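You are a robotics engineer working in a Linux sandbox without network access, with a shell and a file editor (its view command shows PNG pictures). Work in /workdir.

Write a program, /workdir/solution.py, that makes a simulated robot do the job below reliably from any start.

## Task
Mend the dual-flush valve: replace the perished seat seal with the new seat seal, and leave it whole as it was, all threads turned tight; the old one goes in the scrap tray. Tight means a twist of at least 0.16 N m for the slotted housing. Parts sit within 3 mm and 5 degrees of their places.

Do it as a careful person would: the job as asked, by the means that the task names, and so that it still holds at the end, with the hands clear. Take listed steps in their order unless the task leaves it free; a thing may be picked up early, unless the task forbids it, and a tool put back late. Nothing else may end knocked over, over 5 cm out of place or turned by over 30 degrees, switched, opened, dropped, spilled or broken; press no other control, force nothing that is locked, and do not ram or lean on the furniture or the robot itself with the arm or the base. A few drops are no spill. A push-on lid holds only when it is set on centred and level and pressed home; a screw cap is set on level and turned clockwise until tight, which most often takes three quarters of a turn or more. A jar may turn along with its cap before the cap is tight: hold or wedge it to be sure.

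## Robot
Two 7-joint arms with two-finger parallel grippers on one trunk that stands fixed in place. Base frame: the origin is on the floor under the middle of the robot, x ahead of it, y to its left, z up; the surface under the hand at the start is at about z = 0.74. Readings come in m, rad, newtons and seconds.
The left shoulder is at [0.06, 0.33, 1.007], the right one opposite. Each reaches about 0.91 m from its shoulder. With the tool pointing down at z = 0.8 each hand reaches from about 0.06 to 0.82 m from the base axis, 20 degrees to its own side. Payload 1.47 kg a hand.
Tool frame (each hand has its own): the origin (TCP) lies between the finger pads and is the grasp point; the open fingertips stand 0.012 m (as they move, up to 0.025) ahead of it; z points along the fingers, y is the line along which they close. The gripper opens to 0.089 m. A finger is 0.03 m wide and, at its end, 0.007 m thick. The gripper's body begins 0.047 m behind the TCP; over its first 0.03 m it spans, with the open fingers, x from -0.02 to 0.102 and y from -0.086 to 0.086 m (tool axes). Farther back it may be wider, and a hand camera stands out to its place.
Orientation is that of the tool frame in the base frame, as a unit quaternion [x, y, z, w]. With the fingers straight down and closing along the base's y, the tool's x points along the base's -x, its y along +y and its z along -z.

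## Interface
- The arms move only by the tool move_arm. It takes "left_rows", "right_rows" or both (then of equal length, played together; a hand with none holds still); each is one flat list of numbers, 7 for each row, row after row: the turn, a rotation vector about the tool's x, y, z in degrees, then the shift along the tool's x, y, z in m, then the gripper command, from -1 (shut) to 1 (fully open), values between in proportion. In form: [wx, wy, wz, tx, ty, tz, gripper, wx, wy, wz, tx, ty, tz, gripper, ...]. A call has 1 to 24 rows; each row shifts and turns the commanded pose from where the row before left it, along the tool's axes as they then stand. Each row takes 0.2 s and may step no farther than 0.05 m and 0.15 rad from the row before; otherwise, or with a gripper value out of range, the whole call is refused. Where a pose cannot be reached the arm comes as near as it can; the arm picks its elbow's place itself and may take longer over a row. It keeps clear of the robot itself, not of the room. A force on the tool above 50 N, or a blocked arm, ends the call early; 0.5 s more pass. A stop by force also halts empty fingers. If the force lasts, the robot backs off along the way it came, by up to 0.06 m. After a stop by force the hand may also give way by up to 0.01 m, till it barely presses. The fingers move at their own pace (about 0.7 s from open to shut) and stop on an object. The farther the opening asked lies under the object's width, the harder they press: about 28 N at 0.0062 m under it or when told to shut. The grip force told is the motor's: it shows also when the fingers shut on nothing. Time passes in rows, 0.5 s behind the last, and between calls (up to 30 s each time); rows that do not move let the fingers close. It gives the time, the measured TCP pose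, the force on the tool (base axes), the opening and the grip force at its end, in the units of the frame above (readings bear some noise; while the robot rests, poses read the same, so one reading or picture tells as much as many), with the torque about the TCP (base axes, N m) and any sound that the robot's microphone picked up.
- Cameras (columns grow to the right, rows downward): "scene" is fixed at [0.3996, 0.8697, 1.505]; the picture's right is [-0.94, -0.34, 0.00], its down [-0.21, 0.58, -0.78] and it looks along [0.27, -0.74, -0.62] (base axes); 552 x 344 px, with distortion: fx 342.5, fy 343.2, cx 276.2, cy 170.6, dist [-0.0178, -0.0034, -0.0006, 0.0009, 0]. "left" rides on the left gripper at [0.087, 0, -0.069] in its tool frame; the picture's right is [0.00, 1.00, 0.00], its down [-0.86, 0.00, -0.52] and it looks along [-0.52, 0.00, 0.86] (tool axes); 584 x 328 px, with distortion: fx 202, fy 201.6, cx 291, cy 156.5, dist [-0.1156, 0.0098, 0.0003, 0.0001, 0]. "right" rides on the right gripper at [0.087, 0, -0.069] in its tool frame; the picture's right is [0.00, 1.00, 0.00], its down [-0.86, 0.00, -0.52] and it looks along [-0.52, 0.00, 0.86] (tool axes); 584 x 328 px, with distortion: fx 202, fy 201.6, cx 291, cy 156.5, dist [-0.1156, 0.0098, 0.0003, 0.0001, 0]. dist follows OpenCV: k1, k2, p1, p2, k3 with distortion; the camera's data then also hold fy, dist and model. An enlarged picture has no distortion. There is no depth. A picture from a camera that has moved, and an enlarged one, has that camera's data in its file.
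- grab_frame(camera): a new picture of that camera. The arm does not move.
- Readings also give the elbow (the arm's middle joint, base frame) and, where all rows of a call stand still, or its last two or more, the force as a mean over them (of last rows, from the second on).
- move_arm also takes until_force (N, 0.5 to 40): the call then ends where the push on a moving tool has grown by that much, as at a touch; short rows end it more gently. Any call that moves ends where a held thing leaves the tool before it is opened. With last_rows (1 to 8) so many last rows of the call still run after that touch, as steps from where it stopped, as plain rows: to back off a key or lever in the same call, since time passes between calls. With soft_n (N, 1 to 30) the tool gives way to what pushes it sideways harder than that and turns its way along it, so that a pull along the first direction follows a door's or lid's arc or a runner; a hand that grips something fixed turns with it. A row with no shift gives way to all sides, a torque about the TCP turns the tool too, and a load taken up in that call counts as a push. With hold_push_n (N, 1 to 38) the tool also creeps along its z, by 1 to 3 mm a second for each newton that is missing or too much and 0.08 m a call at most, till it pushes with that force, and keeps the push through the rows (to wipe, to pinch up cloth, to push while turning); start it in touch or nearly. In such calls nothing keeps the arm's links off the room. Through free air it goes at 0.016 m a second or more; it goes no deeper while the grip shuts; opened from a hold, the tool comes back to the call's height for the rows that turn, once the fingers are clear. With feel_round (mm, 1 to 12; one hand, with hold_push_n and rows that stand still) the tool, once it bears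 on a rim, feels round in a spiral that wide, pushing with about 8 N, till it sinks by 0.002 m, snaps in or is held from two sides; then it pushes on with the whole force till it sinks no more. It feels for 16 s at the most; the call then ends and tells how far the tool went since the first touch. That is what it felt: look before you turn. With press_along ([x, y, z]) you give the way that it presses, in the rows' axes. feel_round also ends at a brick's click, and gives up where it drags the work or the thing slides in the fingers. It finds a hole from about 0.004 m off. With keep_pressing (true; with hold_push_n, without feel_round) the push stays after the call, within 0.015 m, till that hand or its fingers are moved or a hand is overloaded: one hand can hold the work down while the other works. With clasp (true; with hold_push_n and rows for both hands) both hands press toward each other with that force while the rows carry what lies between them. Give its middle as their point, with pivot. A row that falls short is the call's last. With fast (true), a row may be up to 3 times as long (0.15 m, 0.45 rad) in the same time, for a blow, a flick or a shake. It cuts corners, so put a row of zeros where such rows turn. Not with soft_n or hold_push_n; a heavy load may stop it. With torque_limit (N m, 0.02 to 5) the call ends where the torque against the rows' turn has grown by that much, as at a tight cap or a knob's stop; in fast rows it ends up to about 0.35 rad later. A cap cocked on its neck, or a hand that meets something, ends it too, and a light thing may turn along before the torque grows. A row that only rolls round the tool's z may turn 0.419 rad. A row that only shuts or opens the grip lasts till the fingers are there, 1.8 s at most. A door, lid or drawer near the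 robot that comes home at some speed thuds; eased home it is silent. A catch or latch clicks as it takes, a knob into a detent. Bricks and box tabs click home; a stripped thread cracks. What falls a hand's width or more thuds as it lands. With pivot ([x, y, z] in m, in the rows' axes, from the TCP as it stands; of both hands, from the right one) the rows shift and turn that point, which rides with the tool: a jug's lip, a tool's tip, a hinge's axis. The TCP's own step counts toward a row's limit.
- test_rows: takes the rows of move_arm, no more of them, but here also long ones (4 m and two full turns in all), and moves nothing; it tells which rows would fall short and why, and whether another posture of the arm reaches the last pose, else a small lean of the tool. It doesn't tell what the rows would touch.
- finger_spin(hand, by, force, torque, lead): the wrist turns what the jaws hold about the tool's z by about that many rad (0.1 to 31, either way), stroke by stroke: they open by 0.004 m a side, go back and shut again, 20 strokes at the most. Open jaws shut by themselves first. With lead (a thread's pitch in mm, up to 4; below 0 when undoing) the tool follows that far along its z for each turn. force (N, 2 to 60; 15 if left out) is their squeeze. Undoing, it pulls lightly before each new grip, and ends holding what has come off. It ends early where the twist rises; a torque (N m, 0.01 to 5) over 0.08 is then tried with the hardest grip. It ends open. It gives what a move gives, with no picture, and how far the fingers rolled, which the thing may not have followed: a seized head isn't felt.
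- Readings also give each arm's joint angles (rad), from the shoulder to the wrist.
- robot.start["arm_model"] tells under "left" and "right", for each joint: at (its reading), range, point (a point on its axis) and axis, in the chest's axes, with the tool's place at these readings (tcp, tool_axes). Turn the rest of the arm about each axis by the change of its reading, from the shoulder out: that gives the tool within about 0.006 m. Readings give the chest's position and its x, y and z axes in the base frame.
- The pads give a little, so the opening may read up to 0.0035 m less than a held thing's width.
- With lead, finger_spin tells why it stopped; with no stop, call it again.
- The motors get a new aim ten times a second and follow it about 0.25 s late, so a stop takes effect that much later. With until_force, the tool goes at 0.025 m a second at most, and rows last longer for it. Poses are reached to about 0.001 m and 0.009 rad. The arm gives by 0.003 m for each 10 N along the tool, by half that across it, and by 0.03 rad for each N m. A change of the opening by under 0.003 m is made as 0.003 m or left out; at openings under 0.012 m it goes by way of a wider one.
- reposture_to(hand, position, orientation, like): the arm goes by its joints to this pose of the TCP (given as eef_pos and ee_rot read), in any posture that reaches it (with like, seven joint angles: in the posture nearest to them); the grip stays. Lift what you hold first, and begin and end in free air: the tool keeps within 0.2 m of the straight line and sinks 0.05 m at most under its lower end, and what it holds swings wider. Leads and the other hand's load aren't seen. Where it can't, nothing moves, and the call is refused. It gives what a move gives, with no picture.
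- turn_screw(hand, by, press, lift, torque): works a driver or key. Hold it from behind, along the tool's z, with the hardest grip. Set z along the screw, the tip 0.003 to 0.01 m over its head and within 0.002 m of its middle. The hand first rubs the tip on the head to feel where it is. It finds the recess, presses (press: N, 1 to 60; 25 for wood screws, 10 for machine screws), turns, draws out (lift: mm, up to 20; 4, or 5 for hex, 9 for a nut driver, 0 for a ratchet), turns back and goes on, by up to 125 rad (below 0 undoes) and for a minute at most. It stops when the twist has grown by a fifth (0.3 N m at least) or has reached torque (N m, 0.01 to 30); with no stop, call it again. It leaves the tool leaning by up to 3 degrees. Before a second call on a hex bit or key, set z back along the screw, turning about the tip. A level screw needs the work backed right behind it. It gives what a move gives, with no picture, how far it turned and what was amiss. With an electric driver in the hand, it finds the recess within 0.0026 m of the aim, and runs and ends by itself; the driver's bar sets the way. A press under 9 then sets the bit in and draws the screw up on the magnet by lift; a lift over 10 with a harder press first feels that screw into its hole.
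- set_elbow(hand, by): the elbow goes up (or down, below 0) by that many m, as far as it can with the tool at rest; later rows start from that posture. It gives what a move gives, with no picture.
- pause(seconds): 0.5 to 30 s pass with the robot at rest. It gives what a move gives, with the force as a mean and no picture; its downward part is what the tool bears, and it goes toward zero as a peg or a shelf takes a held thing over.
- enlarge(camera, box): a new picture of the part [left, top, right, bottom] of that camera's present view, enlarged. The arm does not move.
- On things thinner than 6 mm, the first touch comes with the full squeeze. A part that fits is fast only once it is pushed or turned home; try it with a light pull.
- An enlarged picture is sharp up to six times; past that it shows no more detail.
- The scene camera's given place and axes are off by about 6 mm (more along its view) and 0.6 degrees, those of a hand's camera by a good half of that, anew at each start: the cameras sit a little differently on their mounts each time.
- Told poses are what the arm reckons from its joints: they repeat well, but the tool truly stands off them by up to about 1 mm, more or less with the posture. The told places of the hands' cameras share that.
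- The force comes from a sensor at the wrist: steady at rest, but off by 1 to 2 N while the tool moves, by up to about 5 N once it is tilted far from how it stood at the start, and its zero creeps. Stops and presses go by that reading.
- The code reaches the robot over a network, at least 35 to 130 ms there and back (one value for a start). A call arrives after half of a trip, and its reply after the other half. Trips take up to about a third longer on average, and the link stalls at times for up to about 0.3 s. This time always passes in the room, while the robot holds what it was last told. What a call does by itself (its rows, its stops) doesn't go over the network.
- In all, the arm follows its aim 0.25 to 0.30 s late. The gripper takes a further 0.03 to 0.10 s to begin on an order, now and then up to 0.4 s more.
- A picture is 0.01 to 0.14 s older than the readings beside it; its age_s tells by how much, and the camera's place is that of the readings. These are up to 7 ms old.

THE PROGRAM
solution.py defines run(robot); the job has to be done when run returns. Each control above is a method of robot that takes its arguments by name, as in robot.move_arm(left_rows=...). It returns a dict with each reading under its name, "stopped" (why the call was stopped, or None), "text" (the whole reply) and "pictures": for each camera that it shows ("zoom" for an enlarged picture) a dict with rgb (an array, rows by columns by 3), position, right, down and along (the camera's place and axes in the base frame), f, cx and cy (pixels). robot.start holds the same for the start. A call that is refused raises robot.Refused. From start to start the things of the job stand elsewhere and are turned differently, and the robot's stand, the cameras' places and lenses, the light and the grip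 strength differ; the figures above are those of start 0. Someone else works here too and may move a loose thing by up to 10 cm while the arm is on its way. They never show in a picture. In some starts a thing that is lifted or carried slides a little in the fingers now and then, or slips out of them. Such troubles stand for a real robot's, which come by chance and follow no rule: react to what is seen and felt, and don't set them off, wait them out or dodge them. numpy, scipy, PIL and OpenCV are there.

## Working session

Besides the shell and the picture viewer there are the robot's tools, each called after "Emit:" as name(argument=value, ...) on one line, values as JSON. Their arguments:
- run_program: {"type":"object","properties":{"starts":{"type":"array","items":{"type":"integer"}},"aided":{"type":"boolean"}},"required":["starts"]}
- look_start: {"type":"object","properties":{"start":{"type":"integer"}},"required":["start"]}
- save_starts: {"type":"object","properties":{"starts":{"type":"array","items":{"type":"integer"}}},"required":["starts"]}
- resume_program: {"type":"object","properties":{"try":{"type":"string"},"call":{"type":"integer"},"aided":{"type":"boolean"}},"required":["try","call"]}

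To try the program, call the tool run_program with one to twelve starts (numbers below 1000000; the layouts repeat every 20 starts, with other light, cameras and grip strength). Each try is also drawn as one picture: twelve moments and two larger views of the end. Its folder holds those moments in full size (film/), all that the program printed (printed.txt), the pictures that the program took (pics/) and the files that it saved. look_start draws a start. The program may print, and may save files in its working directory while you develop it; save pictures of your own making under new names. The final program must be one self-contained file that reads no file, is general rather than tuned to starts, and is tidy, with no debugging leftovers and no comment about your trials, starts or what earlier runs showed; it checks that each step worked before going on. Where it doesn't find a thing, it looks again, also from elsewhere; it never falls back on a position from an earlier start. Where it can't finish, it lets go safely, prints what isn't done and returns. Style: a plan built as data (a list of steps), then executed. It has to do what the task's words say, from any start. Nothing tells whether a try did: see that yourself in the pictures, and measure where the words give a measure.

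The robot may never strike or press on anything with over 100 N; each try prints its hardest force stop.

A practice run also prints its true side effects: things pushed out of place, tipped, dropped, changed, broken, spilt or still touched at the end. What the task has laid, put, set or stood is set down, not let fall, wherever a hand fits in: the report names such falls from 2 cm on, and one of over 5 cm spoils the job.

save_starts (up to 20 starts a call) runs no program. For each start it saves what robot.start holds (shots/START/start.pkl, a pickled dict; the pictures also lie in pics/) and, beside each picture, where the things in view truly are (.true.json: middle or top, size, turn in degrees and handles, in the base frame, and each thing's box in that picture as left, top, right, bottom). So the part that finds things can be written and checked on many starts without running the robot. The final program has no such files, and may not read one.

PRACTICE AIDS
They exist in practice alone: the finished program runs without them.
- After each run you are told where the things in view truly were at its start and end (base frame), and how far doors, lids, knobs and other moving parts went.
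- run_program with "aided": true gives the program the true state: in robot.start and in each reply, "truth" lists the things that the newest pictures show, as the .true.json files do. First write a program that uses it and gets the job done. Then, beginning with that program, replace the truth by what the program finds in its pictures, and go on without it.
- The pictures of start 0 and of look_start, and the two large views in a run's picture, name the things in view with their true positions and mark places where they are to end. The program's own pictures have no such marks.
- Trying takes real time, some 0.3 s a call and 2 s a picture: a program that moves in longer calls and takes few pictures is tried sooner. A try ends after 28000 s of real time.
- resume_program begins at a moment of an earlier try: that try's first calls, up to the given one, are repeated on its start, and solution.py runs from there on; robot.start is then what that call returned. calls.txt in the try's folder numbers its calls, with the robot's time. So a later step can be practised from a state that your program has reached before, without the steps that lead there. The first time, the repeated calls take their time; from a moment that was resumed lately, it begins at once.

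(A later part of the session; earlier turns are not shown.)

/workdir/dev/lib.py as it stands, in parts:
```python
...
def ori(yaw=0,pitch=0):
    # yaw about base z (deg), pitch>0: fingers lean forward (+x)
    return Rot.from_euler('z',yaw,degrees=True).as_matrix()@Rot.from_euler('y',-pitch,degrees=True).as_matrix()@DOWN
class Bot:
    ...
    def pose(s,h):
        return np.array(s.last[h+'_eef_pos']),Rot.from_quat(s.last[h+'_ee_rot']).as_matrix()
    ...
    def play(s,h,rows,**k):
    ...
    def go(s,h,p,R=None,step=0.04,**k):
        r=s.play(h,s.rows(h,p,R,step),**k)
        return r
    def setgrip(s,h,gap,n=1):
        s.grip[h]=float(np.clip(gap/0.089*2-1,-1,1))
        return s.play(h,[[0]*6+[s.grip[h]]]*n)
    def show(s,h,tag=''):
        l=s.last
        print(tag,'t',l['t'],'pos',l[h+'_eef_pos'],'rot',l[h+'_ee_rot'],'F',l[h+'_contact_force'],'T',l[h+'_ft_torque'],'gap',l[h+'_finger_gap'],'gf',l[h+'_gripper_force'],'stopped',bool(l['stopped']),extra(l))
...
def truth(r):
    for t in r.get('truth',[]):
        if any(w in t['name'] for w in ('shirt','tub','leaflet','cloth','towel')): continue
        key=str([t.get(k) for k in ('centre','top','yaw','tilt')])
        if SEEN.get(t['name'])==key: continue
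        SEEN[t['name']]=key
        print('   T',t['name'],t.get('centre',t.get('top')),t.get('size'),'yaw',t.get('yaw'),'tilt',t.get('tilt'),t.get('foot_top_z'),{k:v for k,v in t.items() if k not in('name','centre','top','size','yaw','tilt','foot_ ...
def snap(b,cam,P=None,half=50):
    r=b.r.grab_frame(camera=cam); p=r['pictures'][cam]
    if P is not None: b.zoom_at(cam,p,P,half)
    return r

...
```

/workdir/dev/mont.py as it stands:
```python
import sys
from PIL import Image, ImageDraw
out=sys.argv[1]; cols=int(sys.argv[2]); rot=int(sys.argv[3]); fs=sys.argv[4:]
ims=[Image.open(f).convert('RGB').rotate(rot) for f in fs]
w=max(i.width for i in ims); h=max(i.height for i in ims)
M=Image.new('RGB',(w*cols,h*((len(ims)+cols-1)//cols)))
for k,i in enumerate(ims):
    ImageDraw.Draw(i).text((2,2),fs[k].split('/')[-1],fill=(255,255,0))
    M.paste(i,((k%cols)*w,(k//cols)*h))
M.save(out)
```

```bash
cd /workdir/runs/011_start0; cat printed.txt| cut -c1-170 | grep -v -E "leaflet|board|repair|scrap|STOP"; tail -8 calls.txt; cd pics; python3 ../../../dev/mont.py /workdir/pics/a.png 3 180 $(ls *zoom.png | tail -19)
```

```text
lift disc at t 232.2 pos [0.4564, -0.0396, 0.768] rot [0.001, 0.935, 0.0, 0.356] F [-0.7, 0.2, 0.4] T [-0.01, -0.06, -0.03] gap 0.0612 gf 0.0 stopped False []
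grip t 233.8 pos [0.4564, -0.0396, 0.7682] rot [0.001, 0.935, 0.0, 0.356] F [-0.4, 0.2, 0.3] T [-0.02, -0.05, -0.03] gap 0.0461 gf 27.6 stopped False []
try 0 0 t 239.4 pos [0.6056, 0.1598, 1.0049] rot [0.001, 0.934, 0.001, 0.356] F [-1.2, 0.3, -0.3] T [-0.01, -0.01, -0.04] gap 0.0461 gf 27.7 stopped True []
try 0.002 0 t 242.6 pos [0.6075, 0.1599, 1.0066] rot [0.0, 0.934, 0.001, 0.356] F [-0.3, 0.2, 1.0] T [-0.02, 0.04, -0.03] gap 0.0461 gf 27.6 stopped True []
try 0 0.002 t 246.0 pos [0.605, 0.161, 1.0049] rot [0.0, 0.932, -0.003, 0.362] F [-0.4, -0.5, 0.5] T [0.01, -0.01, 0.0] gap 0.0461 gf 28.1 stopped True []
try 0.003 0 t 249.2 pos [0.6082, 0.1611, 1.0069] rot [0.0, 0.934, 0.0, 0.357] F [0.0, 0.2, 0.8] T [0.0, 0.01, -0.02] gap 0.0461 gf 27.8 stopped True []
try 0 0.003 t 252.5 pos [0.606, 0.1627, 1.007] rot [0.0, 0.934, 0.0, 0.357] F [-0.6, 0.1, 1.2] T [0.03, -0.04, 0.01] gap 0.0461 gf 27.8 stopped True []
try -0.004 0 t 255.8 pos [0.6023, 0.1596, 1.0061] rot [0.0, 0.931, 0.001, 0.364] F [0.6, 0.1, 0.5] T [0.01, -0.02, -0.01] gap 0.0461 gf 27.2 stopped True []
   T new seat seal [0.61, 0.16, 0.825] [0.048, 0.048, 0.008] yaw -119.0 tilt 0 [0.821, 0.829] 
   T lift disc [0.61, 0.161, 0.994] [0.046, 0.046, 0.016] yaw -90.0 tilt 1 [0.985, 1.002] 
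   T half-flush float [0.461, 0.06, 0.76] [0.045, 0.045, 0.04] yaw -90.0 tilt 0 [0.74, 0.78] 
   T ballast ring [0.46, 0.16, 0.746] [0.036, 0.036, 0.012] yaw -90.0 tilt 0 [0.74, 0.752] 
   T stop collar [0.46, 0.259, 0.749] [0.038, 0.038, 0.018] yaw -90.0 tilt 0 [0.74, 0.758] 
   T slotted housing [0.459, 0.46, 0.8] [0.059, 0.059, 0.12] yaw 150.0 tilt 0 [0.74, 0.86] 
   T top cap [0.462, 0.359, 0.751] [0.031, 0.031, 0.022] yaw -90.0 tilt 0 [0.74, 0.762] 
   T perished seat seal [0.614, -0.101, 0.748] [0.048, 0.048, 0.008] yaw -90.0 tilt 0 [0.744, 0.752] 
low t 259.8 pos [0.6039, 0.1605, 0.8655] rot [0.0, 0.934, 0.0, 0.357] F [4.3, -2.5, 0.8] T [-0.05, -0.13, 0.01] gap 0.0461 gf 27.4 stopped False []
seat t 261.4 pos [0.604, 0.1602, 0.8598] rot [0.0, 0.934, -0.001, 0.357] F [0.6, -0.7, 0.0] T [0.04, -0.03, 0.02] gap 0.0461 gf 27.8 stopped True []
   T lift disc [0.61, 0.16, 0.837] [0.046, 0.046, 0.016] yaw -92.0 tilt 0 [0.829, 0.845] 
half-flush float at t 267.8 pos [0.4553, 0.0611, 0.777] rot [0.0, 0.934, 0.003, 0.356] F [-0.2, 0.3, 0.0] T [-0.01, -0.05, -0.04] gap 0.0616 gf 0.2 stopped False []
grip t 269.4 pos [0.4552, 0.0611, 0.7772] rot [0.001, 0.934, 0.003, 0.356] F [-0.2, 0.2, 0.5] T [0.0, -0.02, -0.03] gap 0.0448 gf 27.6 stopped False []
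try 0 0 t 274.6 pos [0.6055, 0.1603, 1.0145] rot [0.0, 0.935, 0.003, 0.355] F [-0.7, -0.1, 0.4] T [0.01, 0.02, -0.01] gap 0.0448 gf 27.9 stopped True []
try 0.002 0 t 277.7 pos [0.6071, 0.1596, 1.0161] rot [-0.001, 0.934, -0.001, 0.359] F [-0.6, -0.3, 0.8] T [0.05, 0.0, 0.03] gap 0.0448 gf 27.9 stopped True []
try 0 0.002 t 280.9 pos [0.6049, 0.1619, 1.015] rot [-0.001, 0.934, -0.002, 0.358] F [-0.4, -0.7, 0.3] T [0.01, 0.0, 0.0] gap 0.0448 gf 27.4 stopped True []
try 0.003 0 t 284.1 pos [0.6092, 0.1599, 1.0162] rot [0.001, 0.933, 0.004, 0.36] F [-0.1, -0.1, 0.9] T [0.02, 0.02, 0.01] gap 0.0448 gf 28.5 stopped True []
try 0 0.003 t 287.2 pos [0.6047, 0.1626, 1.0153] rot [0.0, 0.934, -0.003, 0.358] F [-0.8, -1.5, 0.5] T [0.03, -0.01, 0.04] gap 0.0448 gf 27.9 stopped True []
try -0.004 0 t 290.5 pos [0.6023, 0.1607, 1.0141] rot [-0.002, 0.933, -0.002, 0.36] F [0.4, -0.4, 0.5] T [0.01, -0.11, 0.01] gap 0.0448 gf 27.8 stopped True []
   T half-flush float [0.611, 0.16, 1.003] [0.045, 0.045, 0.04] yaw -90.0 tilt 0 [0.983, 1.024] 
low t 294.3 pos [0.604, 0.1606, 0.8886] rot [0.004, 0.934, 0.001, 0.358] F [1.1, -2.9, 0.4] T [0.03, -0.03, 0.01] gap 0.0448 gf 28.3 stopped False []
seat t 295.7 pos [0.6041, 0.1605, 0.8844] rot [0.003, 0.934, 0.002, 0.357] F [0.1, -1.1, 0.2] T [0.05, 0.02, 0.02] gap 0.0448 gf 27.4 stopped True []
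   T half-flush float [0.61, 0.161, 0.865] [0.045, 0.045, 0.04] yaw -91.0 tilt 0 [0.845, 0.885] 
ballast ring at t 301.7 pos [0.4552, 0.1607, 0.7703] rot [0.0, 0.933, 0.001, 0.359] F [-0.2, 0.1, 0.6] T [0.0, 0.01, -0.01] gap 0.0519 gf 0.1 stopped False []
grip t 303.3 pos [0.4551, 0.1607, 0.7704] rot [0.0, 0.933, 0.001, 0.359] F [-0.2, 0.1, 0.4] T [-0.01, 0.0, -0.02] gap 0.0 gf 17.5 stopped False []
try 0 0 t 308.5 pos [0.6059, 0.1598, 1.0073] rot [0.0, 0.933, 0.002, 0.359] F [0.1, 0.1, 0.6] T [0.0, -0.03, -0.01] gap 0.0 gf 16.7 stopped True []
try 0.002 0 t 311.7 pos [0.6062, 0.1608, 1.0072] rot [0.0, 0.935, 0.0, 0.356] F [-0.3, 0.1, 0.9] T [0.01, -0.06, -0.01] gap 0.0 gf 21.5 stopped True []
try 0 0.002 t 315.0 pos [0.6045, 0.1615, 1.0072] rot [-0.001, 0.933, -0.002, 0.361] F [0.2, 0.0, 0.8] T [0.02, -0.01, -0.01] gap 0.0 gf 17.6 stopped True []
try 0.003 0 t 318.3 pos [0.608, 0.1605, 1.0072] rot [0.001, 0.933, 0.001, 0.359] F [0.2, -0.4, 0.8] T [0.05, -0.02, 0.03] gap 0.0 gf 17.7 stopped True []
try 0 0.003 t 321.5 pos [0.6049, 0.1631, 1.0072] rot [0.0, 0.935, 0.0, 0.356] F [-0.3, -0.3, 1.0] T [0.05, -0.05, 0.03] gap 0.0 gf 22.5 stopped True []
try -0.004 0 t 324.8 pos [0.6003, 0.16, 1.0071] rot [0.001, 0.933, 0.002, 0.359] F [0.1, -0.1, 1.0] T [0.03, -0.02, 0.01] gap 0.0 gf 17.1 stopped True []
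   T ballast ring [0.499, 0.12, 0.746] [0.036, 0.036, 0.012] yaw -89.0 tilt 0 [0.74, 0.752] 
low t 328.0 pos [0.6043, 0.1585, 1.0067] rot [-0.005, 0.924, -0.008, 0.382] F [-1.7, 0.3, 3.1] T [0.05, 0.02, 0.01] gap 0.0 gf 17.2 stopped True ['stops so far: 1, the ha
seat t 329.1 pos [0.6047, 0.1586, 1.0067] rot [-0.006, 0.924, -0.008, 0.381] F [0.2, 0.1, 0.9] T [0.0, -0.05, -0.02] gap 0.0 gf 17.3 stopped True ['stops so far: 1, the h
housing t 338.9 pos [0.459, 0.4602, 0.8656] rot [0.0, 1.0, -0.001, -0.002] F [-0.1, -0.4, 0.6] T [0.05, 0.0, 0.0] gap 0.058 gf 28.1 stopped False ['stops so far: 1, the h
   T slotted housing [0.611, 0.162, 1.055] [0.059, 0.059, 0.12] yaw 151.0 tilt 0 [0.995, 1.115] 
CALL
down t 349.3 pos [0.6113, 0.1613, 1.0295] rot [0.0, 1.0, 0.001, -0.001] F [0.4, -0.3, -0.5] T [0.04, 0.06, 0.01] gap 0.058 gf 27.4 stopped False ['stops so far: 1, the ha
down t 354.1 pos [0.6106, 0.1597, 0.9356] rot [0.001, 1.0, 0.001, 0.0] F [0.1, -1.1, -0.1] T [-0.03, -0.05, 0.02] gap 0.058 gf 27.7 stopped True ['stops so far: 1, the ha
   T slotted housing [0.61, 0.16, 0.87] [0.059, 0.059, 0.12] yaw 150.0 tilt 0 [0.81, 0.93] 
313 340.9 s move_arm
314 344.1 s move_arm
315 344.2 s grab_frame
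316 344.3 s enlarge
317 349.3 s move_arm
318 354.1 s move_arm
319 354.2 s grab_frame
320 354.2 s enlarge
```

```bash
cd /workdir; cat > dev/e9.py <<'E'
def run(robot):
    b=Bot(robot); h='left'
    x,y=0.61,0.16
    def turn(deg,lead=0.0025,step=20,**k):
        n=int(math.ceil(abs(deg)/step))
        return b.play(h,[[0,0,deg/n,0,0,deg/n/360*lead,b.grip[h]]]*n,**k)
    b.cmd[h]=(b.cmd[h][0],ori(0))
    done=False
    for k in range(4):
        b.setgrip(h,0.07); 
        p,R=b.cmd[h]; b.go(h,[x,y,0.9365],R)
        turn(-300,0); b.setgrip(h,0); b.show(h,'regrip')
        for j in range(3):
            r=turn(100,step=12,torque_limit=0.1); b.show(h,'turn'); truth(snap(b,'scene'))
            if r['stopped']: done=True; break
        if done: break
    for i in range(14):
        turn(2.5); b.show(h,'tight')
        if abs(b.last[h+'_ft_torque'][2])>0.28: break
    truth(snap(b,'scene'))
    b.setgrip(h,0.07); b.show(h,'open')
    truth(snap(b,'scene',[x,y,0.86],30))
    p,R=b.cmd[h]; b.go(h,[x,y,1.03],R)
    yaw=np.degrees(np.arctan2(-R[1,0],-R[0,0]))%360
    if yaw>330: yaw-=360
    turn(yaw,0); R=ori(0)
    b.go(h,[0.46,0.259,1.03],R); b.go(h,[0.46,0.259,0.767],R); b.setgrip(h,0); b.show(h,'collar')
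    if b.last[h+'_finger_gap']<0.03: return
    b.go(h,[0.46,0.259,1.03],R); b.go(h,[x,y,1.015],R)
    truth(snap(b,'left',[x,y,0.985],60))
    for dx,dy in ((0,0),(0.002,0),(0,0.002),(0.003,0)):
        b.go(h,[x+dx,y+dy,1.012],R)
        b.go(h,[x+dx,y+dy,0.994],R,0.003,until_force=3); b.show(h,f'try {dx} {dy}')
        b.go(h,[x+dx,y+dy,1.012],R)
    b.go(h,[x,y,1.012],R)
    b.go(h,[x,y,0.945],R,0.005,until_force=8); b.show(h,'collar seat')
    b.setgrip(h,0.055)
    b.go(h,[x,y,1.03],R);b.go(h,[0.462,0.359,1.03],R); b.go(h,[0.462,0.359,0.7665],R); b.setgrip(h,0); b.show(h,'cap')
    if b.last[h+'_finger_gap']<0.03: return
    b.go(h,[0.462,0.359,1.03],R); b.go(h,[x,y,1.015],R)
    truth(snap(b,'left',[x,y,0.985],60))
    for f in (3,5,8,12,18):
        b.go(h,[x,y,0.98],R,0.002,until_force=f); b.show(h,f'cap {f}')
        truth(snap(b,'left'))
    b.setgrip(h,0.055)
    b.go(h,[x,y,1.03],R)
    truth(snap(b,'scene',[x,y,0.86],50))
E
cat dev/lib.py dev/e9.py > solution.py
```

```text
(no output)
```

Emit:
resume_program(try="011_start0", call=318, aided=true)

```text
start 0: the program ran to its end; ended at 457 s after 82 calls; force stops 1, the hardest at 75 N; side effects: none; picture: runs/012_start0/film.png
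truly, at the start (base frame, m): new seat seal middle [0.623, 0.455, 0.76], turned -83.0 degrees; stop collar middle [0.61, 0.16, 0.934], turned -90.0 degrees; slotted housing middle [0.61, 0.16, 0.865], turned -90.0 degrees; top cap middle [0.61, 0.16, 0.974], turned -90.0 degrees; perished seat seal middle [0.61, 0.16, 0.825], turned -90.0 degrees; scrap top [0.612, -0.101, 0.744], turned -57.0 degrees
truly, at the end (base frame, m): new seat seal middle [0.61, 0.16, 0.825], turned -119.0 degrees; lift disc middle [0.61, 0.16, 0.837], turned -92.0 degrees; ballast ring middle [0.499, 0.12, 0.746], turned -89.0 degrees; stop collar middle [0.611, 0.16, 0.934], turned -90.0 degrees; slotted housing middle [0.61, 0.16, 0.865], turned 157.0 degrees; top cap middle [0.61, 0.16, 0.974], turned -90.0 degrees; perished seat seal middle [0.614, -0.101, 0.748], turned -90.0 degrees; scrap top [0.613, -0.101, 0.744], turned -57.0 degrees; repair stand middle [0.61, 0.16, 0.859], turned -90.0 degrees; dual-flush valve leaflet middle [0.883, 0.263, 0.873], turned -91.0 degrees; scrap tray middle [0.613, -0.101, 0.757], turned -57.0 degrees; new seal board middle [0.613, 0.454, 0.75], turned -83.0 degrees
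ked; the commanded pose now li
try 0.003 0 t 426.4 pos [0.613, 0.1593, 1.0054] rot [0.004, 1.0, -0.001, -0.003] F [-0.4, -0.2, 0.7] T [0.04, -0.03, 0.0] gap 0.0379 gf 27.8 stopped True ['stops so far: 1, the hardest at 75 N']
STOP stopped in row 14 (left hand): the force on the tool changed by as much as was asked; the commanded pose now l
collar seat t 431.7 pos [0.6098, 0.1602, 0.9519] rot [-0.001, 1.0, -0.001, 0.002] F [-1.4, -0.6, 1.1] T [-0.02, -0.01, 0.0] gap 0.0379 gf 28.1 stopped True ['stops so far: 1, the hardest at 75 N']
cap t 439.2 pos [0.4624, 0.3589, 0.7662] rot [-0.002, 1.0, 0.0, -0.001] F [0.0, -0.8, 0.3] T [0.13, 0.01, -0.01] gap 0.0308 gf 27.6 stopped False ['stops so far: 1, the hardest at 75 N']
   T stop collar [0.611, 0.16, 0.934] [0.038, 0.038, 0.018] yaw -90.0 tilt 0 [0.925, 0.943] 
   T top cap [0.61, 0.161, 1.0] [0.031, 0.031, 0.022] yaw -90.0 tilt 1 [0.989, 1.011] 
STOP stopped in row 15 (left hand): the force on the tool changed by as much as was asked; the commanded pose now l
cap 3 t 447.1 pos [0.6102, 0.1601, 0.9903] rot [-0.002, 1.0, 0.0, -0.001] F [0.2, -0.6, 1.1] T [0.09, 0.03, 0.0] gap 0.0308 gf 27.7 stopped True ['stops so far: 1, the hardest at 75 N']
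   T top cap [0.61, 0.16, 0.975] [0.031, 0.031, 0.022] yaw -90.0 tilt 1 [0.964, 0.986] 
STOP stopped in row 4 (left hand): the force on the tool changed by as much as was asked; the commanded pose now li
cap 5 t 448.5 pos [0.6103, 0.1599, 0.9902] rot [-0.002, 1.0, 0.0, -0.001] F [0.1, -0.5, 1.4] T [0.06, 0.02, 0.0] gap 0.0308 gf 28.2 stopped True ['stops so far: 1, the hardest at 75 N']
STOP stopped in row 5 (left hand): the force on the tool changed by as much as was asked; the commanded pose now li
cap 8 t 450.2 pos [0.6104, 0.1597, 0.9902] rot [-0.002, 1.0, 0.0, -0.001] F [-0.2, 0.1, 1.7] T [0.01, -0.03, 0.0] gap 0.0308 gf 27.4 stopped True ['stops so far: 1, the hardest at 75 N']
STOP stopped in row 6 (left hand): the force on the tool changed by as much as was asked; the commanded pose now li
cap 12 t 452.1 pos [0.6101, 0.16, 0.989] rot [0.003, 1.0, -0.004, 0.004] F [-0.5, -0.4, 0.7] T [-0.06, 0.09, 0.02] gap 0.0308 gf 28.1 stopped True ['heard: snap', 'stops so far: 1, the hardest at 75 N']
   T top cap [0.61, 0.16, 0.974] [0.031, 0.031, 0.022] yaw -90.0 tilt 0 [0.963, 0.985] 
cap 18 t 453.8 pos [0.6101, 0.1599, 0.9888] rot [0.003, 1.0, 0.001, 0.003] F [-1.1, 0.9, 13.9] T [-0.03, 0.04, -0.01] gap 0.0308 gf 27.9 stopped False ['stops so far: 1, the hardest at 75 N']
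```

```bash
cd /workdir/runs/012_start0; cat printed.txt| sed "s/'stops so far: 1, the hardest at 75 N'//" | cut -c1-200 | grep -v -E "leaflet|board|repair|scrap"; tail -1 calls.txt
```

```text
regrip t 361.3 pos [0.6095, 0.1603, 0.937] rot [0.5, 0.866, -0.001, -0.004] F [-2.9, -0.7, 0.9] T [0.12, -0.03, 0.0] gap 0.058 gf 27.5 stopped False []
turn t 363.8 pos [0.6106, 0.1601, 0.9364] rot [0.986, 0.169, -0.001, -0.003] F [0.9, -3.3, 1.2] T [0.06, -0.04, 0.03] gap 0.058 gf 27.3 stopped False []
   T new seat seal [0.61, 0.16, 0.825] [0.048, 0.048, 0.008] yaw -119.0 tilt 0 [0.821, 0.829] 
   T lift disc [0.61, 0.16, 0.837] [0.046, 0.046, 0.016] yaw -92.0 tilt 0 [0.829, 0.845] 
   T half-flush float [0.61, 0.161, 0.865] [0.045, 0.045, 0.04] yaw -91.0 tilt 0 [0.845, 0.885] 
   T ballast ring [0.499, 0.12, 0.746] [0.036, 0.036, 0.012] yaw -89.0 tilt 0 [0.74, 0.752] 
   T stop collar [0.46, 0.259, 0.749] [0.038, 0.038, 0.018] yaw -90.0 tilt 0 [0.74, 0.758] 
   T slotted housing [0.61, 0.16, 0.869] [0.059, 0.059, 0.12] yaw 50.0 tilt 0 [0.809, 0.929] 
   T top cap [0.462, 0.359, 0.751] [0.031, 0.031, 0.022] yaw -90.0 tilt 0 [0.74, 0.762] 
   T perished seat seal [0.614, -0.101, 0.748] [0.048, 0.048, 0.008] yaw -90.0 tilt 0 [0.744, 0.752] 
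turn t 366.2 pos [0.6099, 0.1589, 0.9359] rot [0.764, -0.645, 0.0, -0.002] F [-1.0, -5.3, 1.0] T [0.18, -0.26, 0.03] gap 0.058 gf 28.1 stopped False []
   T slotted housing [0.61, 0.16, 0.869] [0.059, 0.059, 0.12] yaw -50.0 tilt 0 [0.809, 0.929] 
turn t 368.8 pos [0.609, 0.1597, 0.9351] rot [0.003, 1.0, -0.002, 0.0] F [-4.9, -2.0, 1.8] T [-0.21, -0.09, 0.03] gap 0.058 gf 27.2 stopped False []
   T slotted housing [0.61, 0.16, 0.868] [0.059, 0.059, 0.12] yaw -150.0 tilt 0 [0.808, 0.928] 
regrip t 376.4 pos [0.6095, 0.1601, 0.9368] rot [0.501, 0.866, -0.002, -0.002] F [-3.2, 0.0, 2.8] T [0.04, 0.04, 0.03] gap 0.058 gf 27.7 stopped False []
turn t 378.9 pos [0.6105, 0.1598, 0.9361] rot [0.985, 0.174, 0.0, -0.002] F [1.0, -3.3, 1.2] T [0.09, 0.12, 0.03] gap 0.058 gf 27.6 stopped False []
   T slotted housing [0.61, 0.16, 0.867] [0.059, 0.059, 0.12] yaw 111.0 tilt 0 [0.807, 0.927] 
turn t 381.4 pos [0.61, 0.159, 0.9356] rot [0.764, -0.645, 0.002, 0.0] F [-0.6, -4.5, 1.5] T [0.05, -0.26, 0.03] gap 0.058 gf 27.6 stopped False []
   T slotted housing [0.61, 0.16, 0.867] [0.059, 0.059, 0.12] yaw 11.0 tilt 0 [0.807, 0.927] 
turn t 383.9 pos [0.6092, 0.1599, 0.935] rot [0.003, 1.0, -0.002, -0.002] F [-1.2, -2.8, 3.8] T [0.04, 0.1, 0.03] gap 0.058 gf 28.0 stopped False []
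   T slotted housing [0.61, 0.16, 0.866] [0.059, 0.059, 0.12] yaw -89.0 tilt 0 [0.806, 0.926] 
regrip t 392.0 pos [0.6094, 0.1606, 0.936] rot [0.501, 0.865, -0.003, -0.004] F [-3.1, -0.5, 1.0] T [-0.05, 0.19, 0.02] gap 0.058 gf 27.5 stopped False []
STOP stopped in row 9 (left hand): the torque grew by the amount asked; the commanded pose is now the measured one
turn t 394.8 pos [0.611, 0.1599, 0.9352] rot [0.985, 0.173, -0.002, -0.003] F [0.3, -1.3, 0.0] T [0.03, 0.0, 0.03] gap 0.058 gf 27.7 stopped True []
   T slotted housing [0.61, 0.16, 0.865] [0.059, 0.059, 0.12] yaw 171.0 tilt 0 [0.805, 0.925] 
tight t 395.7 pos [0.611, 0.1598, 0.9352] rot [0.988, 0.154, -0.001, -0.003] F [-0.2, -1.1, -0.1] T [0.03, -0.01, 0.15] gap 0.058 gf 27.8 stopped False []
tight t 396.5 pos [0.611, 0.1598, 0.9352] rot [0.991, 0.132, -0.001, -0.003] F [-0.5, -0.7, 0.2] T [0.03, -0.04, 0.17] gap 0.058 gf 27.7 stopped False []
tight t 397.4 pos [0.611, 0.1597, 0.9352] rot [0.994, 0.111, -0.001, -0.003] F [0.0, -0.6, 0.3] T [0.04, 0.01, 0.19] gap 0.058 gf 28.1 stopped False []
tight t 398.2 pos [0.611, 0.1597, 0.9352] rot [0.996, 0.091, -0.001, -0.003] F [0.0, -0.3, 0.4] T [0.0, -0.01, 0.21] gap 0.058 gf 27.6 stopped False []
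tight t 399.0 pos [0.611, 0.1596, 0.9352] rot [0.998, 0.069, -0.001, -0.003] F [0.1, -0.6, 0.3] T [0.04, -0.01, 0.26] gap 0.058 gf 28.0 stopped False []
tight t 399.8 pos [0.611, 0.1596, 0.9352] rot [0.999, 0.048, -0.001, -0.003] F [1.4, -2.2, 0.0] T [0.0, -0.02, 0.29] gap 0.058 gf 27.9 stopped False []
   T slotted housing [0.61, 0.16, 0.865] [0.059, 0.059, 0.12] yaw 157.0 tilt 0 [0.805, 0.925] 
open t 400.9 pos [0.6108, 0.1599, 0.935] rot [0.999, 0.044, -0.001, -0.004] F [0.0, 0.1, 0.1] T [-0.02, 0.01, 0.0] gap 0.07 gf 0.1 stopped False []
collar t 410.1 pos [0.4597, 0.2585, 0.7666] rot [-0.001, 1.0, 0.001, 0.001] F [-0.1, -0.6, 0.3] T [0.1, -0.01, 0.0] gap 0.0379 gf 28.0 stopped False []
   T stop collar [0.61, 0.16, 0.998] [0.038, 0.038, 0.018] yaw -90.0 tilt 0 [0.989, 1.007] 
try 0 0 t 416.7 pos [0.6096, 0.1604, 0.9937] rot [-0.001, 1.0, 0.001, 0.001] F [-0.3, -0.2, -0.1] T [0.01, -0.02, 0.01] gap 0.0379 gf 28.4 stopped False []
STOP stopped in row 5 (left hand): the force on the tool changed by as much as was asked; the commanded pose now li
try 0.002 0 t 420.1 pos [0.6109, 0.1596, 1.0045] rot [-0.001, 1.0, 0.001, 0.001] F [-0.6, -0.4, 0.5] T [0.04, 0.01, 0.0] gap 0.0379 gf 27.9 stopped True []
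STOP stopped in row 5 (left hand): the force on the tool changed by as much as was asked; the commanded pose now li
try 0 0.002 t 423.3 pos [0.6106, 0.1626, 1.0057] rot [-0.001, 1.0, 0.001, 0.001] F [-0.2, 0.0, 0.9] T [0.04, -0.03, 0.01] gap 0.0379 gf 28.0 stopped True []
STOP stopped in row 5 (left hand): the force on the tool changed by as much as was asked; the commanded pose now li
try 0.003 0 t 426.4 pos [0.613, 0.1593, 1.0054] rot [0.004, 1.0, -0.001, -0.003] F [-0.4, -0.2, 0.7] T [0.04, -0.03, 0.0] gap 0.0379 gf 27.8 stopped True []
STOP stopped in row 14 (left hand): the force on the tool changed by as much as was asked; the commanded pose now l
collar seat t 431.7 pos [0.6098, 0.1602, 0.9519] rot [-0.001, 1.0, -0.001, 0.002] F [-1.4, -0.6, 1.1] T [-0.02, -0.01, 0.0] gap 0.0379 gf 28.1 stopped True []
cap t 439.2 pos [0.4624, 0.3589, 0.7662] rot [-0.002, 1.0, 0.0, -0.001] F [0.0, -0.8, 0.3] T [0.13, 0.01, -0.01] gap 0.0308 gf 27.6 stopped False []
   T stop collar [0.611, 0.16, 0.934] [0.038, 0.038, 0.018] yaw -90.0 tilt 0 [0.925, 0.943] 
   T top cap [0.61, 0.161, 1.0] [0.031, 0.031, 0.022] yaw -90.0 tilt 1 [0.989, 1.011] 
STOP stopped in row 15 (left hand): the force on the tool changed by as much as was asked; the commanded pose now l
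cap 3 t 447.1 pos [0.6102, 0.1601, 0.9903] rot [-0.002, 1.0, 0.0, -0.001] F [0.2, -0.6, 1.1] T [0.09, 0.03, 0.0] gap 0.0308 gf 27.7 stopped True []
   T top cap [0.61, 0.16, 0.975] [0.031, 0.031, 0.022] yaw -90.0 tilt 1 [0.964, 0.986] 
STOP stopped in row 4 (left hand): the force on the tool changed by as much as was asked; the commanded pose now li
cap 5 t 448.5 pos [0.6103, 0.1599, 0.9902] rot [-0.002, 1.0, 0.0, -0.001] F [0.1, -0.5, 1.4] T [0.06, 0.02, 0.0] gap 0.0308 gf 28.2 stopped True []
STOP stopped in row 5 (left hand): the force on the tool changed by as much as was asked; the commanded pose now li
cap 8 t 450.2 pos [0.6104, 0.1597, 0.9902] rot [-0.002, 1.0, 0.0, -0.001] F [-0.2, 0.1, 1.7] T [0.01, -0.03, 0.0] gap 0.0308 gf 27.4 stopped True []
STOP stopped in row 6 (left hand): the force on the tool changed by as much as was asked; the commanded pose now li
cap 12 t 452.1 pos [0.6101, 0.16, 0.989] rot [0.003, 1.0, -0.004, 0.004] F [-0.5, -0.4, 0.7] T [-0.06, 0.09, 0.02] gap 0.0308 gf 28.1 stopped True ['heard: snap', ]
   T top cap [0.61, 0.16, 0.974] [0.031, 0.031, 0.022] yaw -90.0 tilt 0 [0.963, 0.985] 
cap 18 t 453.8 pos [0.6101, 0.1599, 0.9888] rot [0.003, 1.0, 0.001, 0.003] F [-1.1, 0.9, 13.9] T [-0.03, 0.04, -0.01] gap 0.0308 gf 27.9 stopped False []
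400 456.5 s enlarge
```

```bash
cd /workdir; python3 - <<'E'
import pickle,numpy as np
for s in range(20):
    d=pickle.load(open(f'shots/{s}/start.pkl','rb'))
    print(s,d['left_joint angles'],d['right_joint angles'],d['left_ee_rot'],d['right_ee_rot'],d['left_finger_gap'],d['pictures']['left']['f'],d['pictures']['left']['rgb'].shape,d['pictures']['scene']['rgb'].shape)
from scipy.spatial.transform import Rotation as Rot
for s in range(4):
  d=pickle.load(open(f'shots/{s}/start.pkl','rb'))
  for h in ('left','right'):
    p=d['pictures'][h]; R=Rot.from_quat(d[h+'_ee_rot']).as_matrix()
    print(s,h,(R.T@(p['position']-d[h+'_eef_pos'])).round(4),(R.T@p['along']).round(4),(R.T@p['right']).round(4),p['cx'],p['cy'],p['fy'],p['dist'])
E
```

```text
0 [1.365, -0.714, -0.649, 1.805, -0.435, 1.909, -2.452] [0.595, -0.127, 0.08, 1.576, 0.01, 1.693, -2.466] [0.0, 1.0, 0.0, 0.0] [0.0, 1.0, 0.0, 0.0] 0.0888 202.0 (328, 584, 3) (344, 552, 3)
1 [0.574, 0.017, 0.194, 1.389, -0.005, 1.735, -2.374] [1.36, -0.942, -0.576, 1.925, -0.511, 2.016, -2.389] [-0.001, 1.0, 0.0, 0.001] [-0.002, 1.0, 0.0, 0.001] 0.0887 202.0 (328, 584, 3) (344, 552, 3)
2 [0.7, -0.281, 0.042, 1.487, 0.012, 1.936, -2.396] [1.316, -0.469, -0.511, 1.491, -0.253, 2.051, -2.41] [0.0, 1.0, 0.0, 0.0] [-0.001, 1.0, 0.001, 0.001] 0.0889 202.0 (328, 584, 3) (344, 552, 3)
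3 [0.86, -0.281, -0.216, 1.667, -0.061, 1.749, -2.499] [1.257, -0.485, -0.483, 1.604, -0.236, 1.963, -2.414] [-0.001, 1.0, 0.0, 0.0] [-0.001, 1.0, 0.0, -0.001] 0.0889 202.0 (328, 584, 3) (344, 552, 3)
4 [0.578, -0.122, 0.065, 1.44, 0.007, 1.824, -2.498] [1.175, -0.656, -0.412, 1.761, -0.271, 1.984, -2.407] [-0.001, 1.0, 0.001, 0.0] [0.001, 1.0, -0.001, 0.0] 0.0887 202.0 (328, 584, 3) (344, 552, 3)
5 [0.913, -0.675, -0.304, 1.909, -0.199, 1.88, -2.529] [0.67, -0.182, 0.096, 1.333, 0.019, 1.986, -2.37] [0.0, 1.0, 0.001, 0.0] [0.0, 1.0, 0.0, 0.0] 0.0887 202.0 (328, 584, 3) (344, 552, 3)
6 [0.986, 0.009, 0.0, 1.457, 0.0, 1.677, -2.155] [-1.248, -0.251, 0.625, 1.655, 0.147, 1.691, 2.519] [0.0, 1.0, 0.0, 0.0] [-0.001, 1.0, 0.0, 0.0] 0.0888 202.0 (328, 584, 3) (344, 552, 3)
7 [1.194, -0.611, -0.456, 1.909, -0.262, 1.787, -2.386] [1.059, -0.354, -0.368, 1.761, -0.129, 1.71, -2.447] [0.0, 1.0, 0.0, 0.0] [0.0, 1.0, -0.001, 0.001] 0.0889 202.0 (328, 584, 3) (344, 552, 3)
8 [0.84, -0.171, -0.192, 1.442, -0.035, 1.864, -2.501] [1.199, -0.524, -0.438, 1.553, -0.243, 2.058, -2.442] [0.0, 1.0, -0.001, 0.001] [-0.001, 1.0, 0.0, 0.0] 0.0888 202.0 (328, 584, 3) (344, 552, 3)
9 [1.323, -0.34, -0.555, 1.485, -0.19, 1.943, -2.417] [1.15, -0.396, -0.435, 1.784, -0.164, 1.717, -2.421] [-0.001, 1.0, 0.0, 0.0] [0.0, 1.0, 0.001, 0.0] 0.0889 202.0 (328, 584, 3) (344, 552, 3)
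10 [0.757, -0.258, 0.08, 1.808, 0.021, 1.59, -2.307] [1.196, -0.55, -0.433, 1.595, -0.248, 2.042, -2.436] [0.0, 1.0, 0.0, 0.0] [0.0, 1.0, 0.0, 0.0] 0.0889 202.0 (328, 584, 3) (344, 552, 3)
11 [1.148, -0.45, -0.436, 1.833, -0.187, 1.717, -2.417] [0.956, -0.262, -0.283, 1.658, -0.073, 1.735, -2.47] [0.0, 1.0, -0.001, 0.0] [0.0, 1.0, 0.0, 0.0] 0.0888 202.0 (328, 584, 3) (344, 552, 3)
12 [1.368, -0.902, -0.562, 1.833, -0.497, 2.073, -2.4] [0.855, -0.091, 0.084, 1.642, 0.009, 1.59, -2.203] [0.0, 1.0, 0.0, 0.0] [0.0, 1.0, 0.0, 0.0] 0.0888 202.0 (328, 584, 3) (344, 552, 3)
13 [0.977, -0.569, -0.173, 1.653, -0.11, 2.049, -2.363] [0.705, -0.218, 0.089, 1.515, 0.019, 1.845, -2.344] [0.001, 1.0, 0.001, 0.002] [0.0, 1.0, 0.0, 0.0] 0.0888 202.0 (328, 584, 3) (344, 552, 3)
14 [1.105, -0.412, -0.407, 1.744, -0.164, 1.778, -2.445] [1.162, -0.529, -0.435, 1.759, -0.223, 1.862, -2.426] [-0.001, 1.0, 0.0, 0.0] [-0.001, 1.0, 0.0, 0.001] 0.0888 202.0 (328, 584, 3) (344, 552, 3)
15 [0.833, -0.241, -0.202, 1.527, -0.051, 1.85, -2.52] [1.349, -0.454, -0.539, 1.527, -0.251, 2.0, -2.393] [-0.001, 1.0, 0.0, 0.0] [-0.001, 1.0, -0.001, 0.0] 0.0887 202.0 (328, 584, 3) (344, 552, 3)
16 [0.707, -0.143, -0.072, 1.414, -0.012, 1.871, -2.508] [1.428, -0.531, -0.543, 1.492, -0.307, 2.093, -2.351] [-0.001, 1.0, 0.001, 0.001] [0.0, 1.0, 0.0, 0.0] 0.0889 202.0 (328, 584, 3) (344, 552, 3)
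17 [0.67, -0.269, 0.061, 1.44, 0.017, 1.969, -2.407] [1.323, -0.347, -0.555, 1.438, -0.197, 1.995, -2.429] [0.0, 1.0, 0.0, 0.0] [0.0, 1.0, 0.0, 0.0] 0.0888 202.0 (328, 584, 3) (344, 552, 3)
18 [1.787, -0.648, -0.935, 1.593, -0.543, 1.918, -2.379] [1.15, -0.393, -0.435, 1.763, -0.164, 1.735, -2.424] [-0.001, 1.0, 0.0, 0.0] [0.0, 1.0, 0.0, 0.0] 0.0888 202.0 (328, 584, 3) (344, 552, 3)
19 [0.628, -0.276, 0.178, 1.819, 0.049, 1.593, -2.34] [1.192, -0.548, -0.428, 1.573, -0.25, 2.061, -2.44] [-0.001, 1.0, 0.0, 0.0] [0.001, 1.0, 0.0, 0.001] 0.0888 202.0 (328, 584, 3) (344, 552, 3)
0 left [ 0.0867 -0.0008 -0.0699] [-0.5168 -0.0012  0.8561] [-1.4e-03  1.0e+00  6.0e-04] 291.0 156.5 201.6 [-1.156e-01  9.800e-03  3.000e-04  1.000e-04  0.000e+00]
0 right [ 0.0872 -0.0002 -0.0699] [-0.5166 -0.0012  0.8562] [-8.e-04  1.e+00  1.e-03] 291.0 156.5 201.6 [-1.156e-01  9.800e-03  3.000e-04  1.000e-04  0.000e+00]
1 left [ 0.0877  0.0003 -0.0704] [-0.5161 -0.0009  0.8565] [-6.e-04  1.e+00  6.e-04] 291.0 156.5 201.6 [-1.156e-01  9.800e-03  3.000e-04  1.000e-04  0.000e+00]
1 right [ 0.0866  0.0007 -0.0701] [-5.171e-01  1.000e-04  8.559e-01] [1.1e-03 1.0e+00 6.0e-04] 291.0 156.5 201.6 [-1.156e-01  9.800e-03  3.000e-04  1.000e-04  0.000e+00]
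2 left [ 0.0863  0.0006 -0.0697] [-0.5186 -0.0011  0.855 ] [-7.e-04  1.e+00  8.e-04] 291.0 156.5 201.6 [-1.156e-01  9.800e-03  3.000e-04  1.000e-04  0.000e+00]
2 right [ 0.0861 -0.0002 -0.0696] [-0.5192 -0.0019  0.8546] [-0.0017  1.      0.0012] 291.0 156.5 201.6 [-1.156e-01  9.800e-03  3.000e-04  1.000e-04  0.000e+00]
3 left [ 0.0866 -0.0006 -0.0697] [-0.5174  0.0016  0.8558] [-0.      1.     -0.0018] 291.0 156.5 201.6 [-1.156e-01  9.800e-03  3.000e-04  1.000e-04  0.000e+00]
3 right [ 0.0873  0.0002 -0.0694] [-5.186e-01  2.000e-04  8.550e-01] [-0.0014  1.     -0.0011] 291.0 156.5 201.6 [-1.156e-01  9.800e-03  3.000e-04  1.000e-04  0.000e+00]
```

View /workdir/pics/m_right1.png

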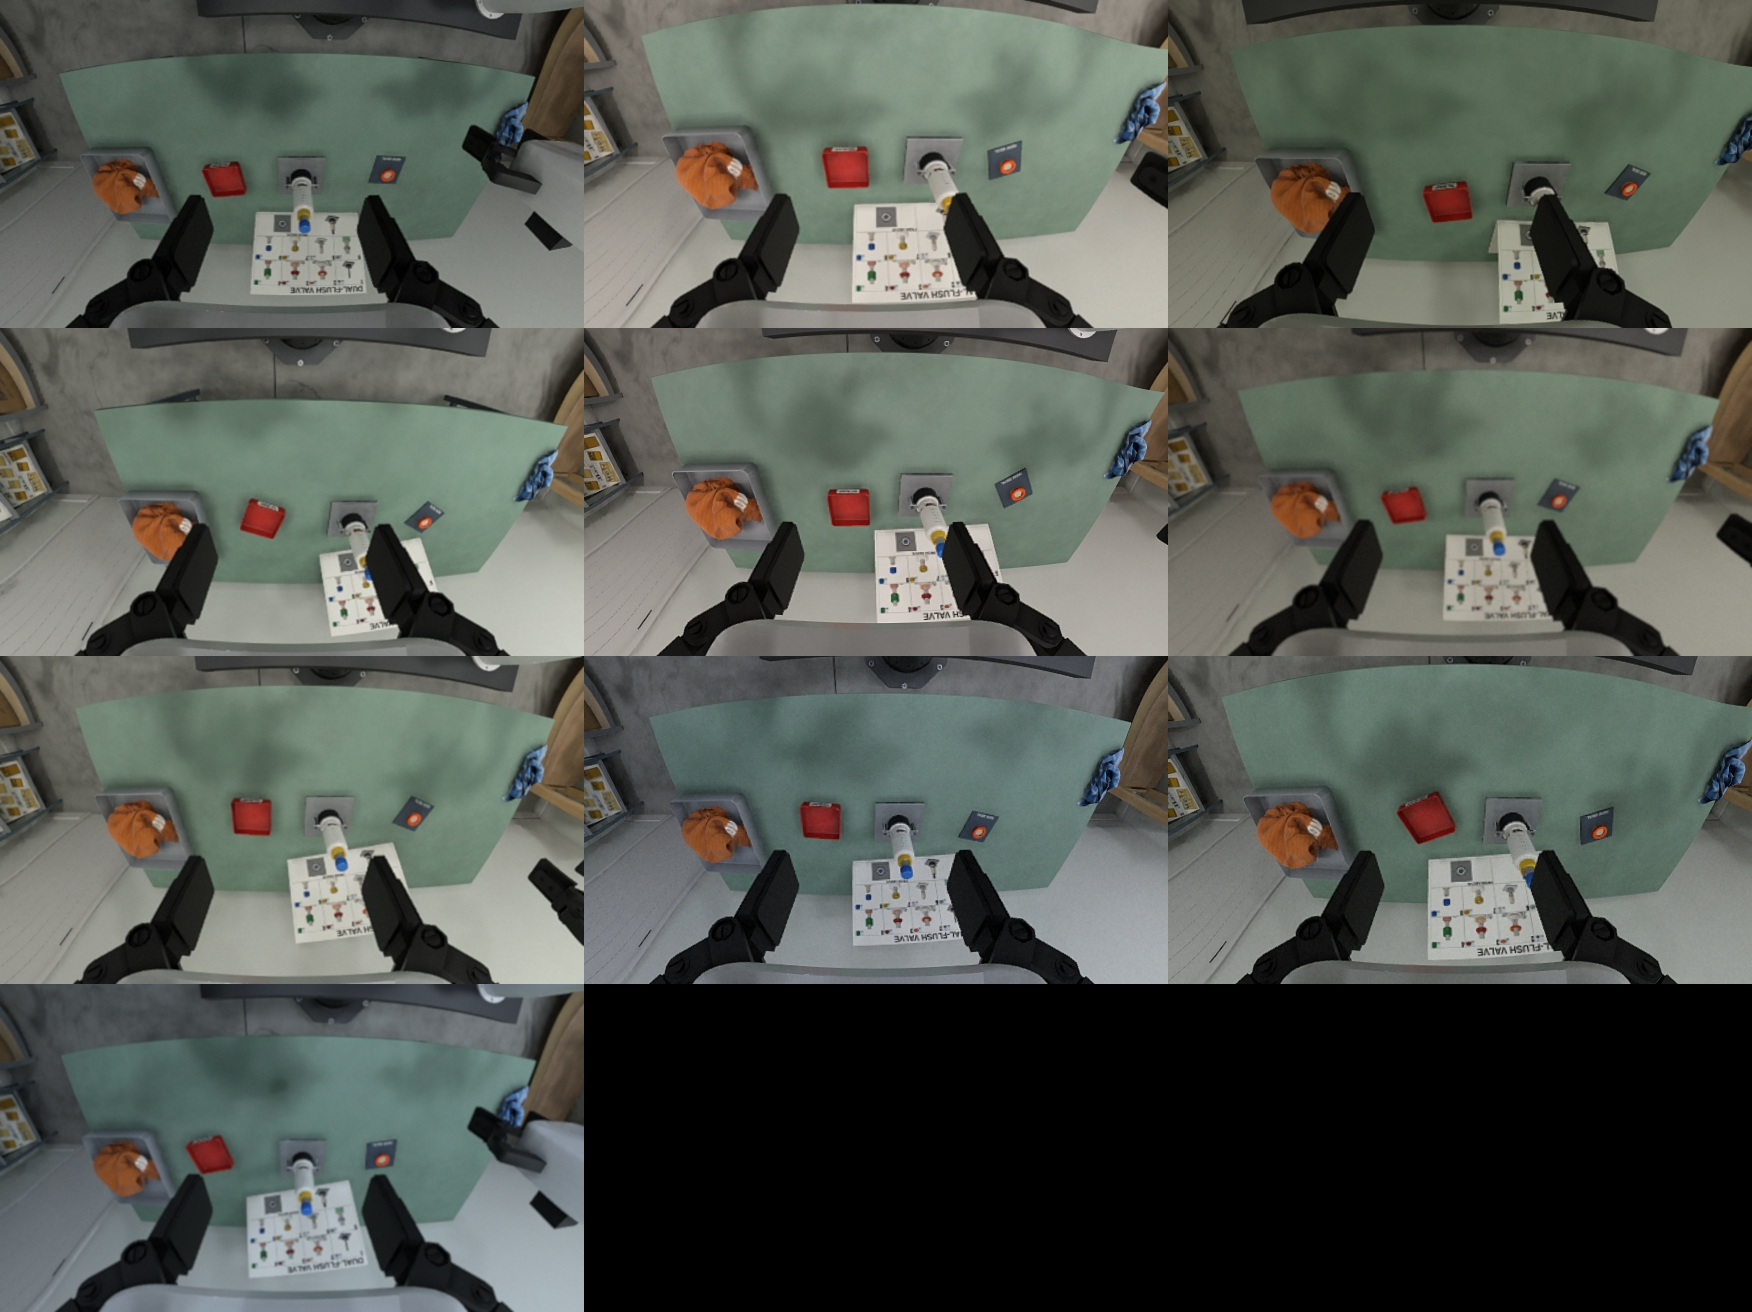

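```bash
cd /workdir; cat > dev/e10.py <<'E'
def run(robot):
    b=Bot(robot)
    for h,sg in (('left',1),('right',-1)):
        o='right' if h=='left' else 'left'
        b.go(o,[0.3,-sg*0.45,1.15],ori(0,0))
        b.go(h,[0.5,sg*0.2,1.08],ori(0,42)); b.show(h); print(b.last[h+'_joint angles'])
        r=robot.grab_frame(camera=h); p=r['pictures'][h]; P,R=b.pose(h)
        print((R.T@(p['position']-P)).round(4),(R.T@p['along']).round(4), r.keys())
        first=True
        for x in (0.30,0.36,0.42,0.5,0.62,0.72,0.8):
            line=''
            for y in (-0.4,-0.3,-0.2,-0.1,0,0.1,0.2,0.33,0.45,0.6):
                yaw=np.degrees(np.arctan2(sg*y-sg*0.33,x-0.06))*0.8
                rows=b.rows(h,[x,sg*y,0.77],ori(yaw,42),step=0.1,astep=0.3)
                r=robot.test_rows(**{h+'_rows':[float(v) for q in rows for v in q]})
                if first: print(r['text'],r.keys()); first=False
                t=r['text']
                line+=' ok ' if 'short' not in t else ' XX '
                if 'short' in t and x in (0.36,0.72): print('   ',x,y,t[:300].replace('\n',' '))
            print(h,x,line)
E
cat dev/lib.py dev/e10.py > solution.py
```

```text
(no output)
```

Emit:
run_program(starts=[6])

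```text
start 6: the program ran to its end; ended at 14 s after 146 calls; force stops 0; side effects: none; picture: runs/013_start6/film.png
truly, at the start (base frame, m): new seat seal middle [0.654, -0.029, 0.76], turned -91.0 degrees; stop collar middle [0.61, -0.34, 0.934], turned -90.0 degrees; slotted housing middle [0.61, -0.34, 0.865], turned -90.0 degrees; top cap middle [0.61, -0.34, 0.974], turned -90.0 degrees; scrap top [0.592, -0.584, 0.744], turned -75.0 degrees
truly, at the end (base frame, m): new seat seal middle [0.654, -0.029, 0.76], turned -91.0 degrees; lift disc middle [0.61, -0.34, 0.837], turned -90.0 degrees; stop collar middle [0.61, -0.34, 0.934], turned -90.0 degrees; slotted housing middle [0.61, -0.34, 0.865], turned -90.0 degrees; top cap middle [0.61, -0.34, 0.974], turned -90.0 degrees; perished seat seal middle [0.61, -0.34, 0.825], turned -90.0 degrees; scrap top [0.592, -0.584, 0.744], turned -75.0 degrees; repair stand middle [0.61, -0.34, 0.859], turned -90.0 degrees; new seal board middle [0.644, -0.029, 0.75], turned -91.0 degrees
000e-04  8.551e-01] dict_keys(['stopped', 'text', 'taken', 'pictures'])
every row is in reach dict_keys(['stopped', 'text', 'every row is in reach', 'pictures'])
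left 0.3  ok  ok  ok  ok  ok  ok  ok  XX  XX  ok 
left 0.36  ok  ok  ok  ok  ok  ok  ok  ok  ok  ok 
left 0.42  ok  ok  ok  ok  ok  ok  ok  ok  ok  ok 
left 0.5  ok  ok  ok  ok  ok  ok  ok  ok  ok  ok 
left 0.62  XX  ok  ok  ok  ok  ok  ok  ok  ok  ok 
    0.72 -0.4 left hand would fall short: row 7, 8 (row 7: the arm is stretched; short by 0.056 m and 0.052 rad; no clear posture reaches the last pose from here)
    0.72 -0.3 left hand would fall short: row 7 (row 7: the arm is stretched; short by 0.06 m and 0.052 rad; no clear posture reaches the last pose from here)
left 0.72  XX  XX  ok  ok  ok  ok  ok  ok  ok  ok 
left 0.8  XX  XX  XX  ok  ok  ok  ok  ok  ok  ok 
 t 11.4 pos [0.4994, -0.2002, 1.0794] rot [0.002, 0.935, -0.001, 0.354] F [-1.0, -0.5, 0.3] T [0.08, -0.08, -0.04] gap 0.0888 gf 0.0 stopped False []
[-0.967, -1.171, 0.967, 2.41, 1.164, 0.963, 2.679]
[ 0.0857  0.0007 -0.0696] [-5.191e-01 -6.000e-04  8.547e-01] dict_keys(['stopped', 'text', 'taken', 'pictures'])
every row is in reach dict_keys(['stopped', 'text', 'every row is in reach', 'pictures'])
right 0.3  ok  ok  ok  ok  ok  XX  XX  XX  XX  XX 
    0.36 0.2 right hand would fall short: row 4 (row 4: joint 4, 7 at its end (1 is at the shoulder); short by 0.07 m and 0.07 rad; another posture of the arm reaches the last pose)
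    0.36 0.33 right hand would fall short: row 3 (row 3: the arm would meet the robot's body; short by 0.046 m and 0.0 rad; another posture of the arm reaches the last pose)
    0.36 0.45 right hand would fall short: row 4 (row 4: the arm would meet the robot's body; short by 0.071 m and 0.052 rad; another posture of the arm reaches the last pose)
right 0.36  ok  ok  ok  ok  ok  ok  XX  XX  XX  ok 
right 0.42  ok  ok  ok  ok  ok  ok  ok  ok  ok  ok 
right 0.5  XX  ok  ok  ok  ok  ok  ok  ok  ok  ok 
right 0.62  XX  ok  ok  ok  ok  ok  ok  ok  ok  ok 
    0.72 -0.4 right hand would fall short: row 7, 8 (row 7: joint 7 at its end (1 is at the shoulder); short by 0.082 m and 0.07 rad; no clear posture reaches the last pose from here)
    0.72 -0.3 right hand would fall short: row 7 (row 7: joint 7 at its end (1 is at the shoulder); short by 0.07 m and 0.052 rad; no clear posture reaches the last pose from here)
right 0.72  XX  XX  ok  ok  ok  ok  ok  ok  ok  ok 
right 0.8  XX  XX  XX  ok  ok  ok  ok  ok  ok  ok
```

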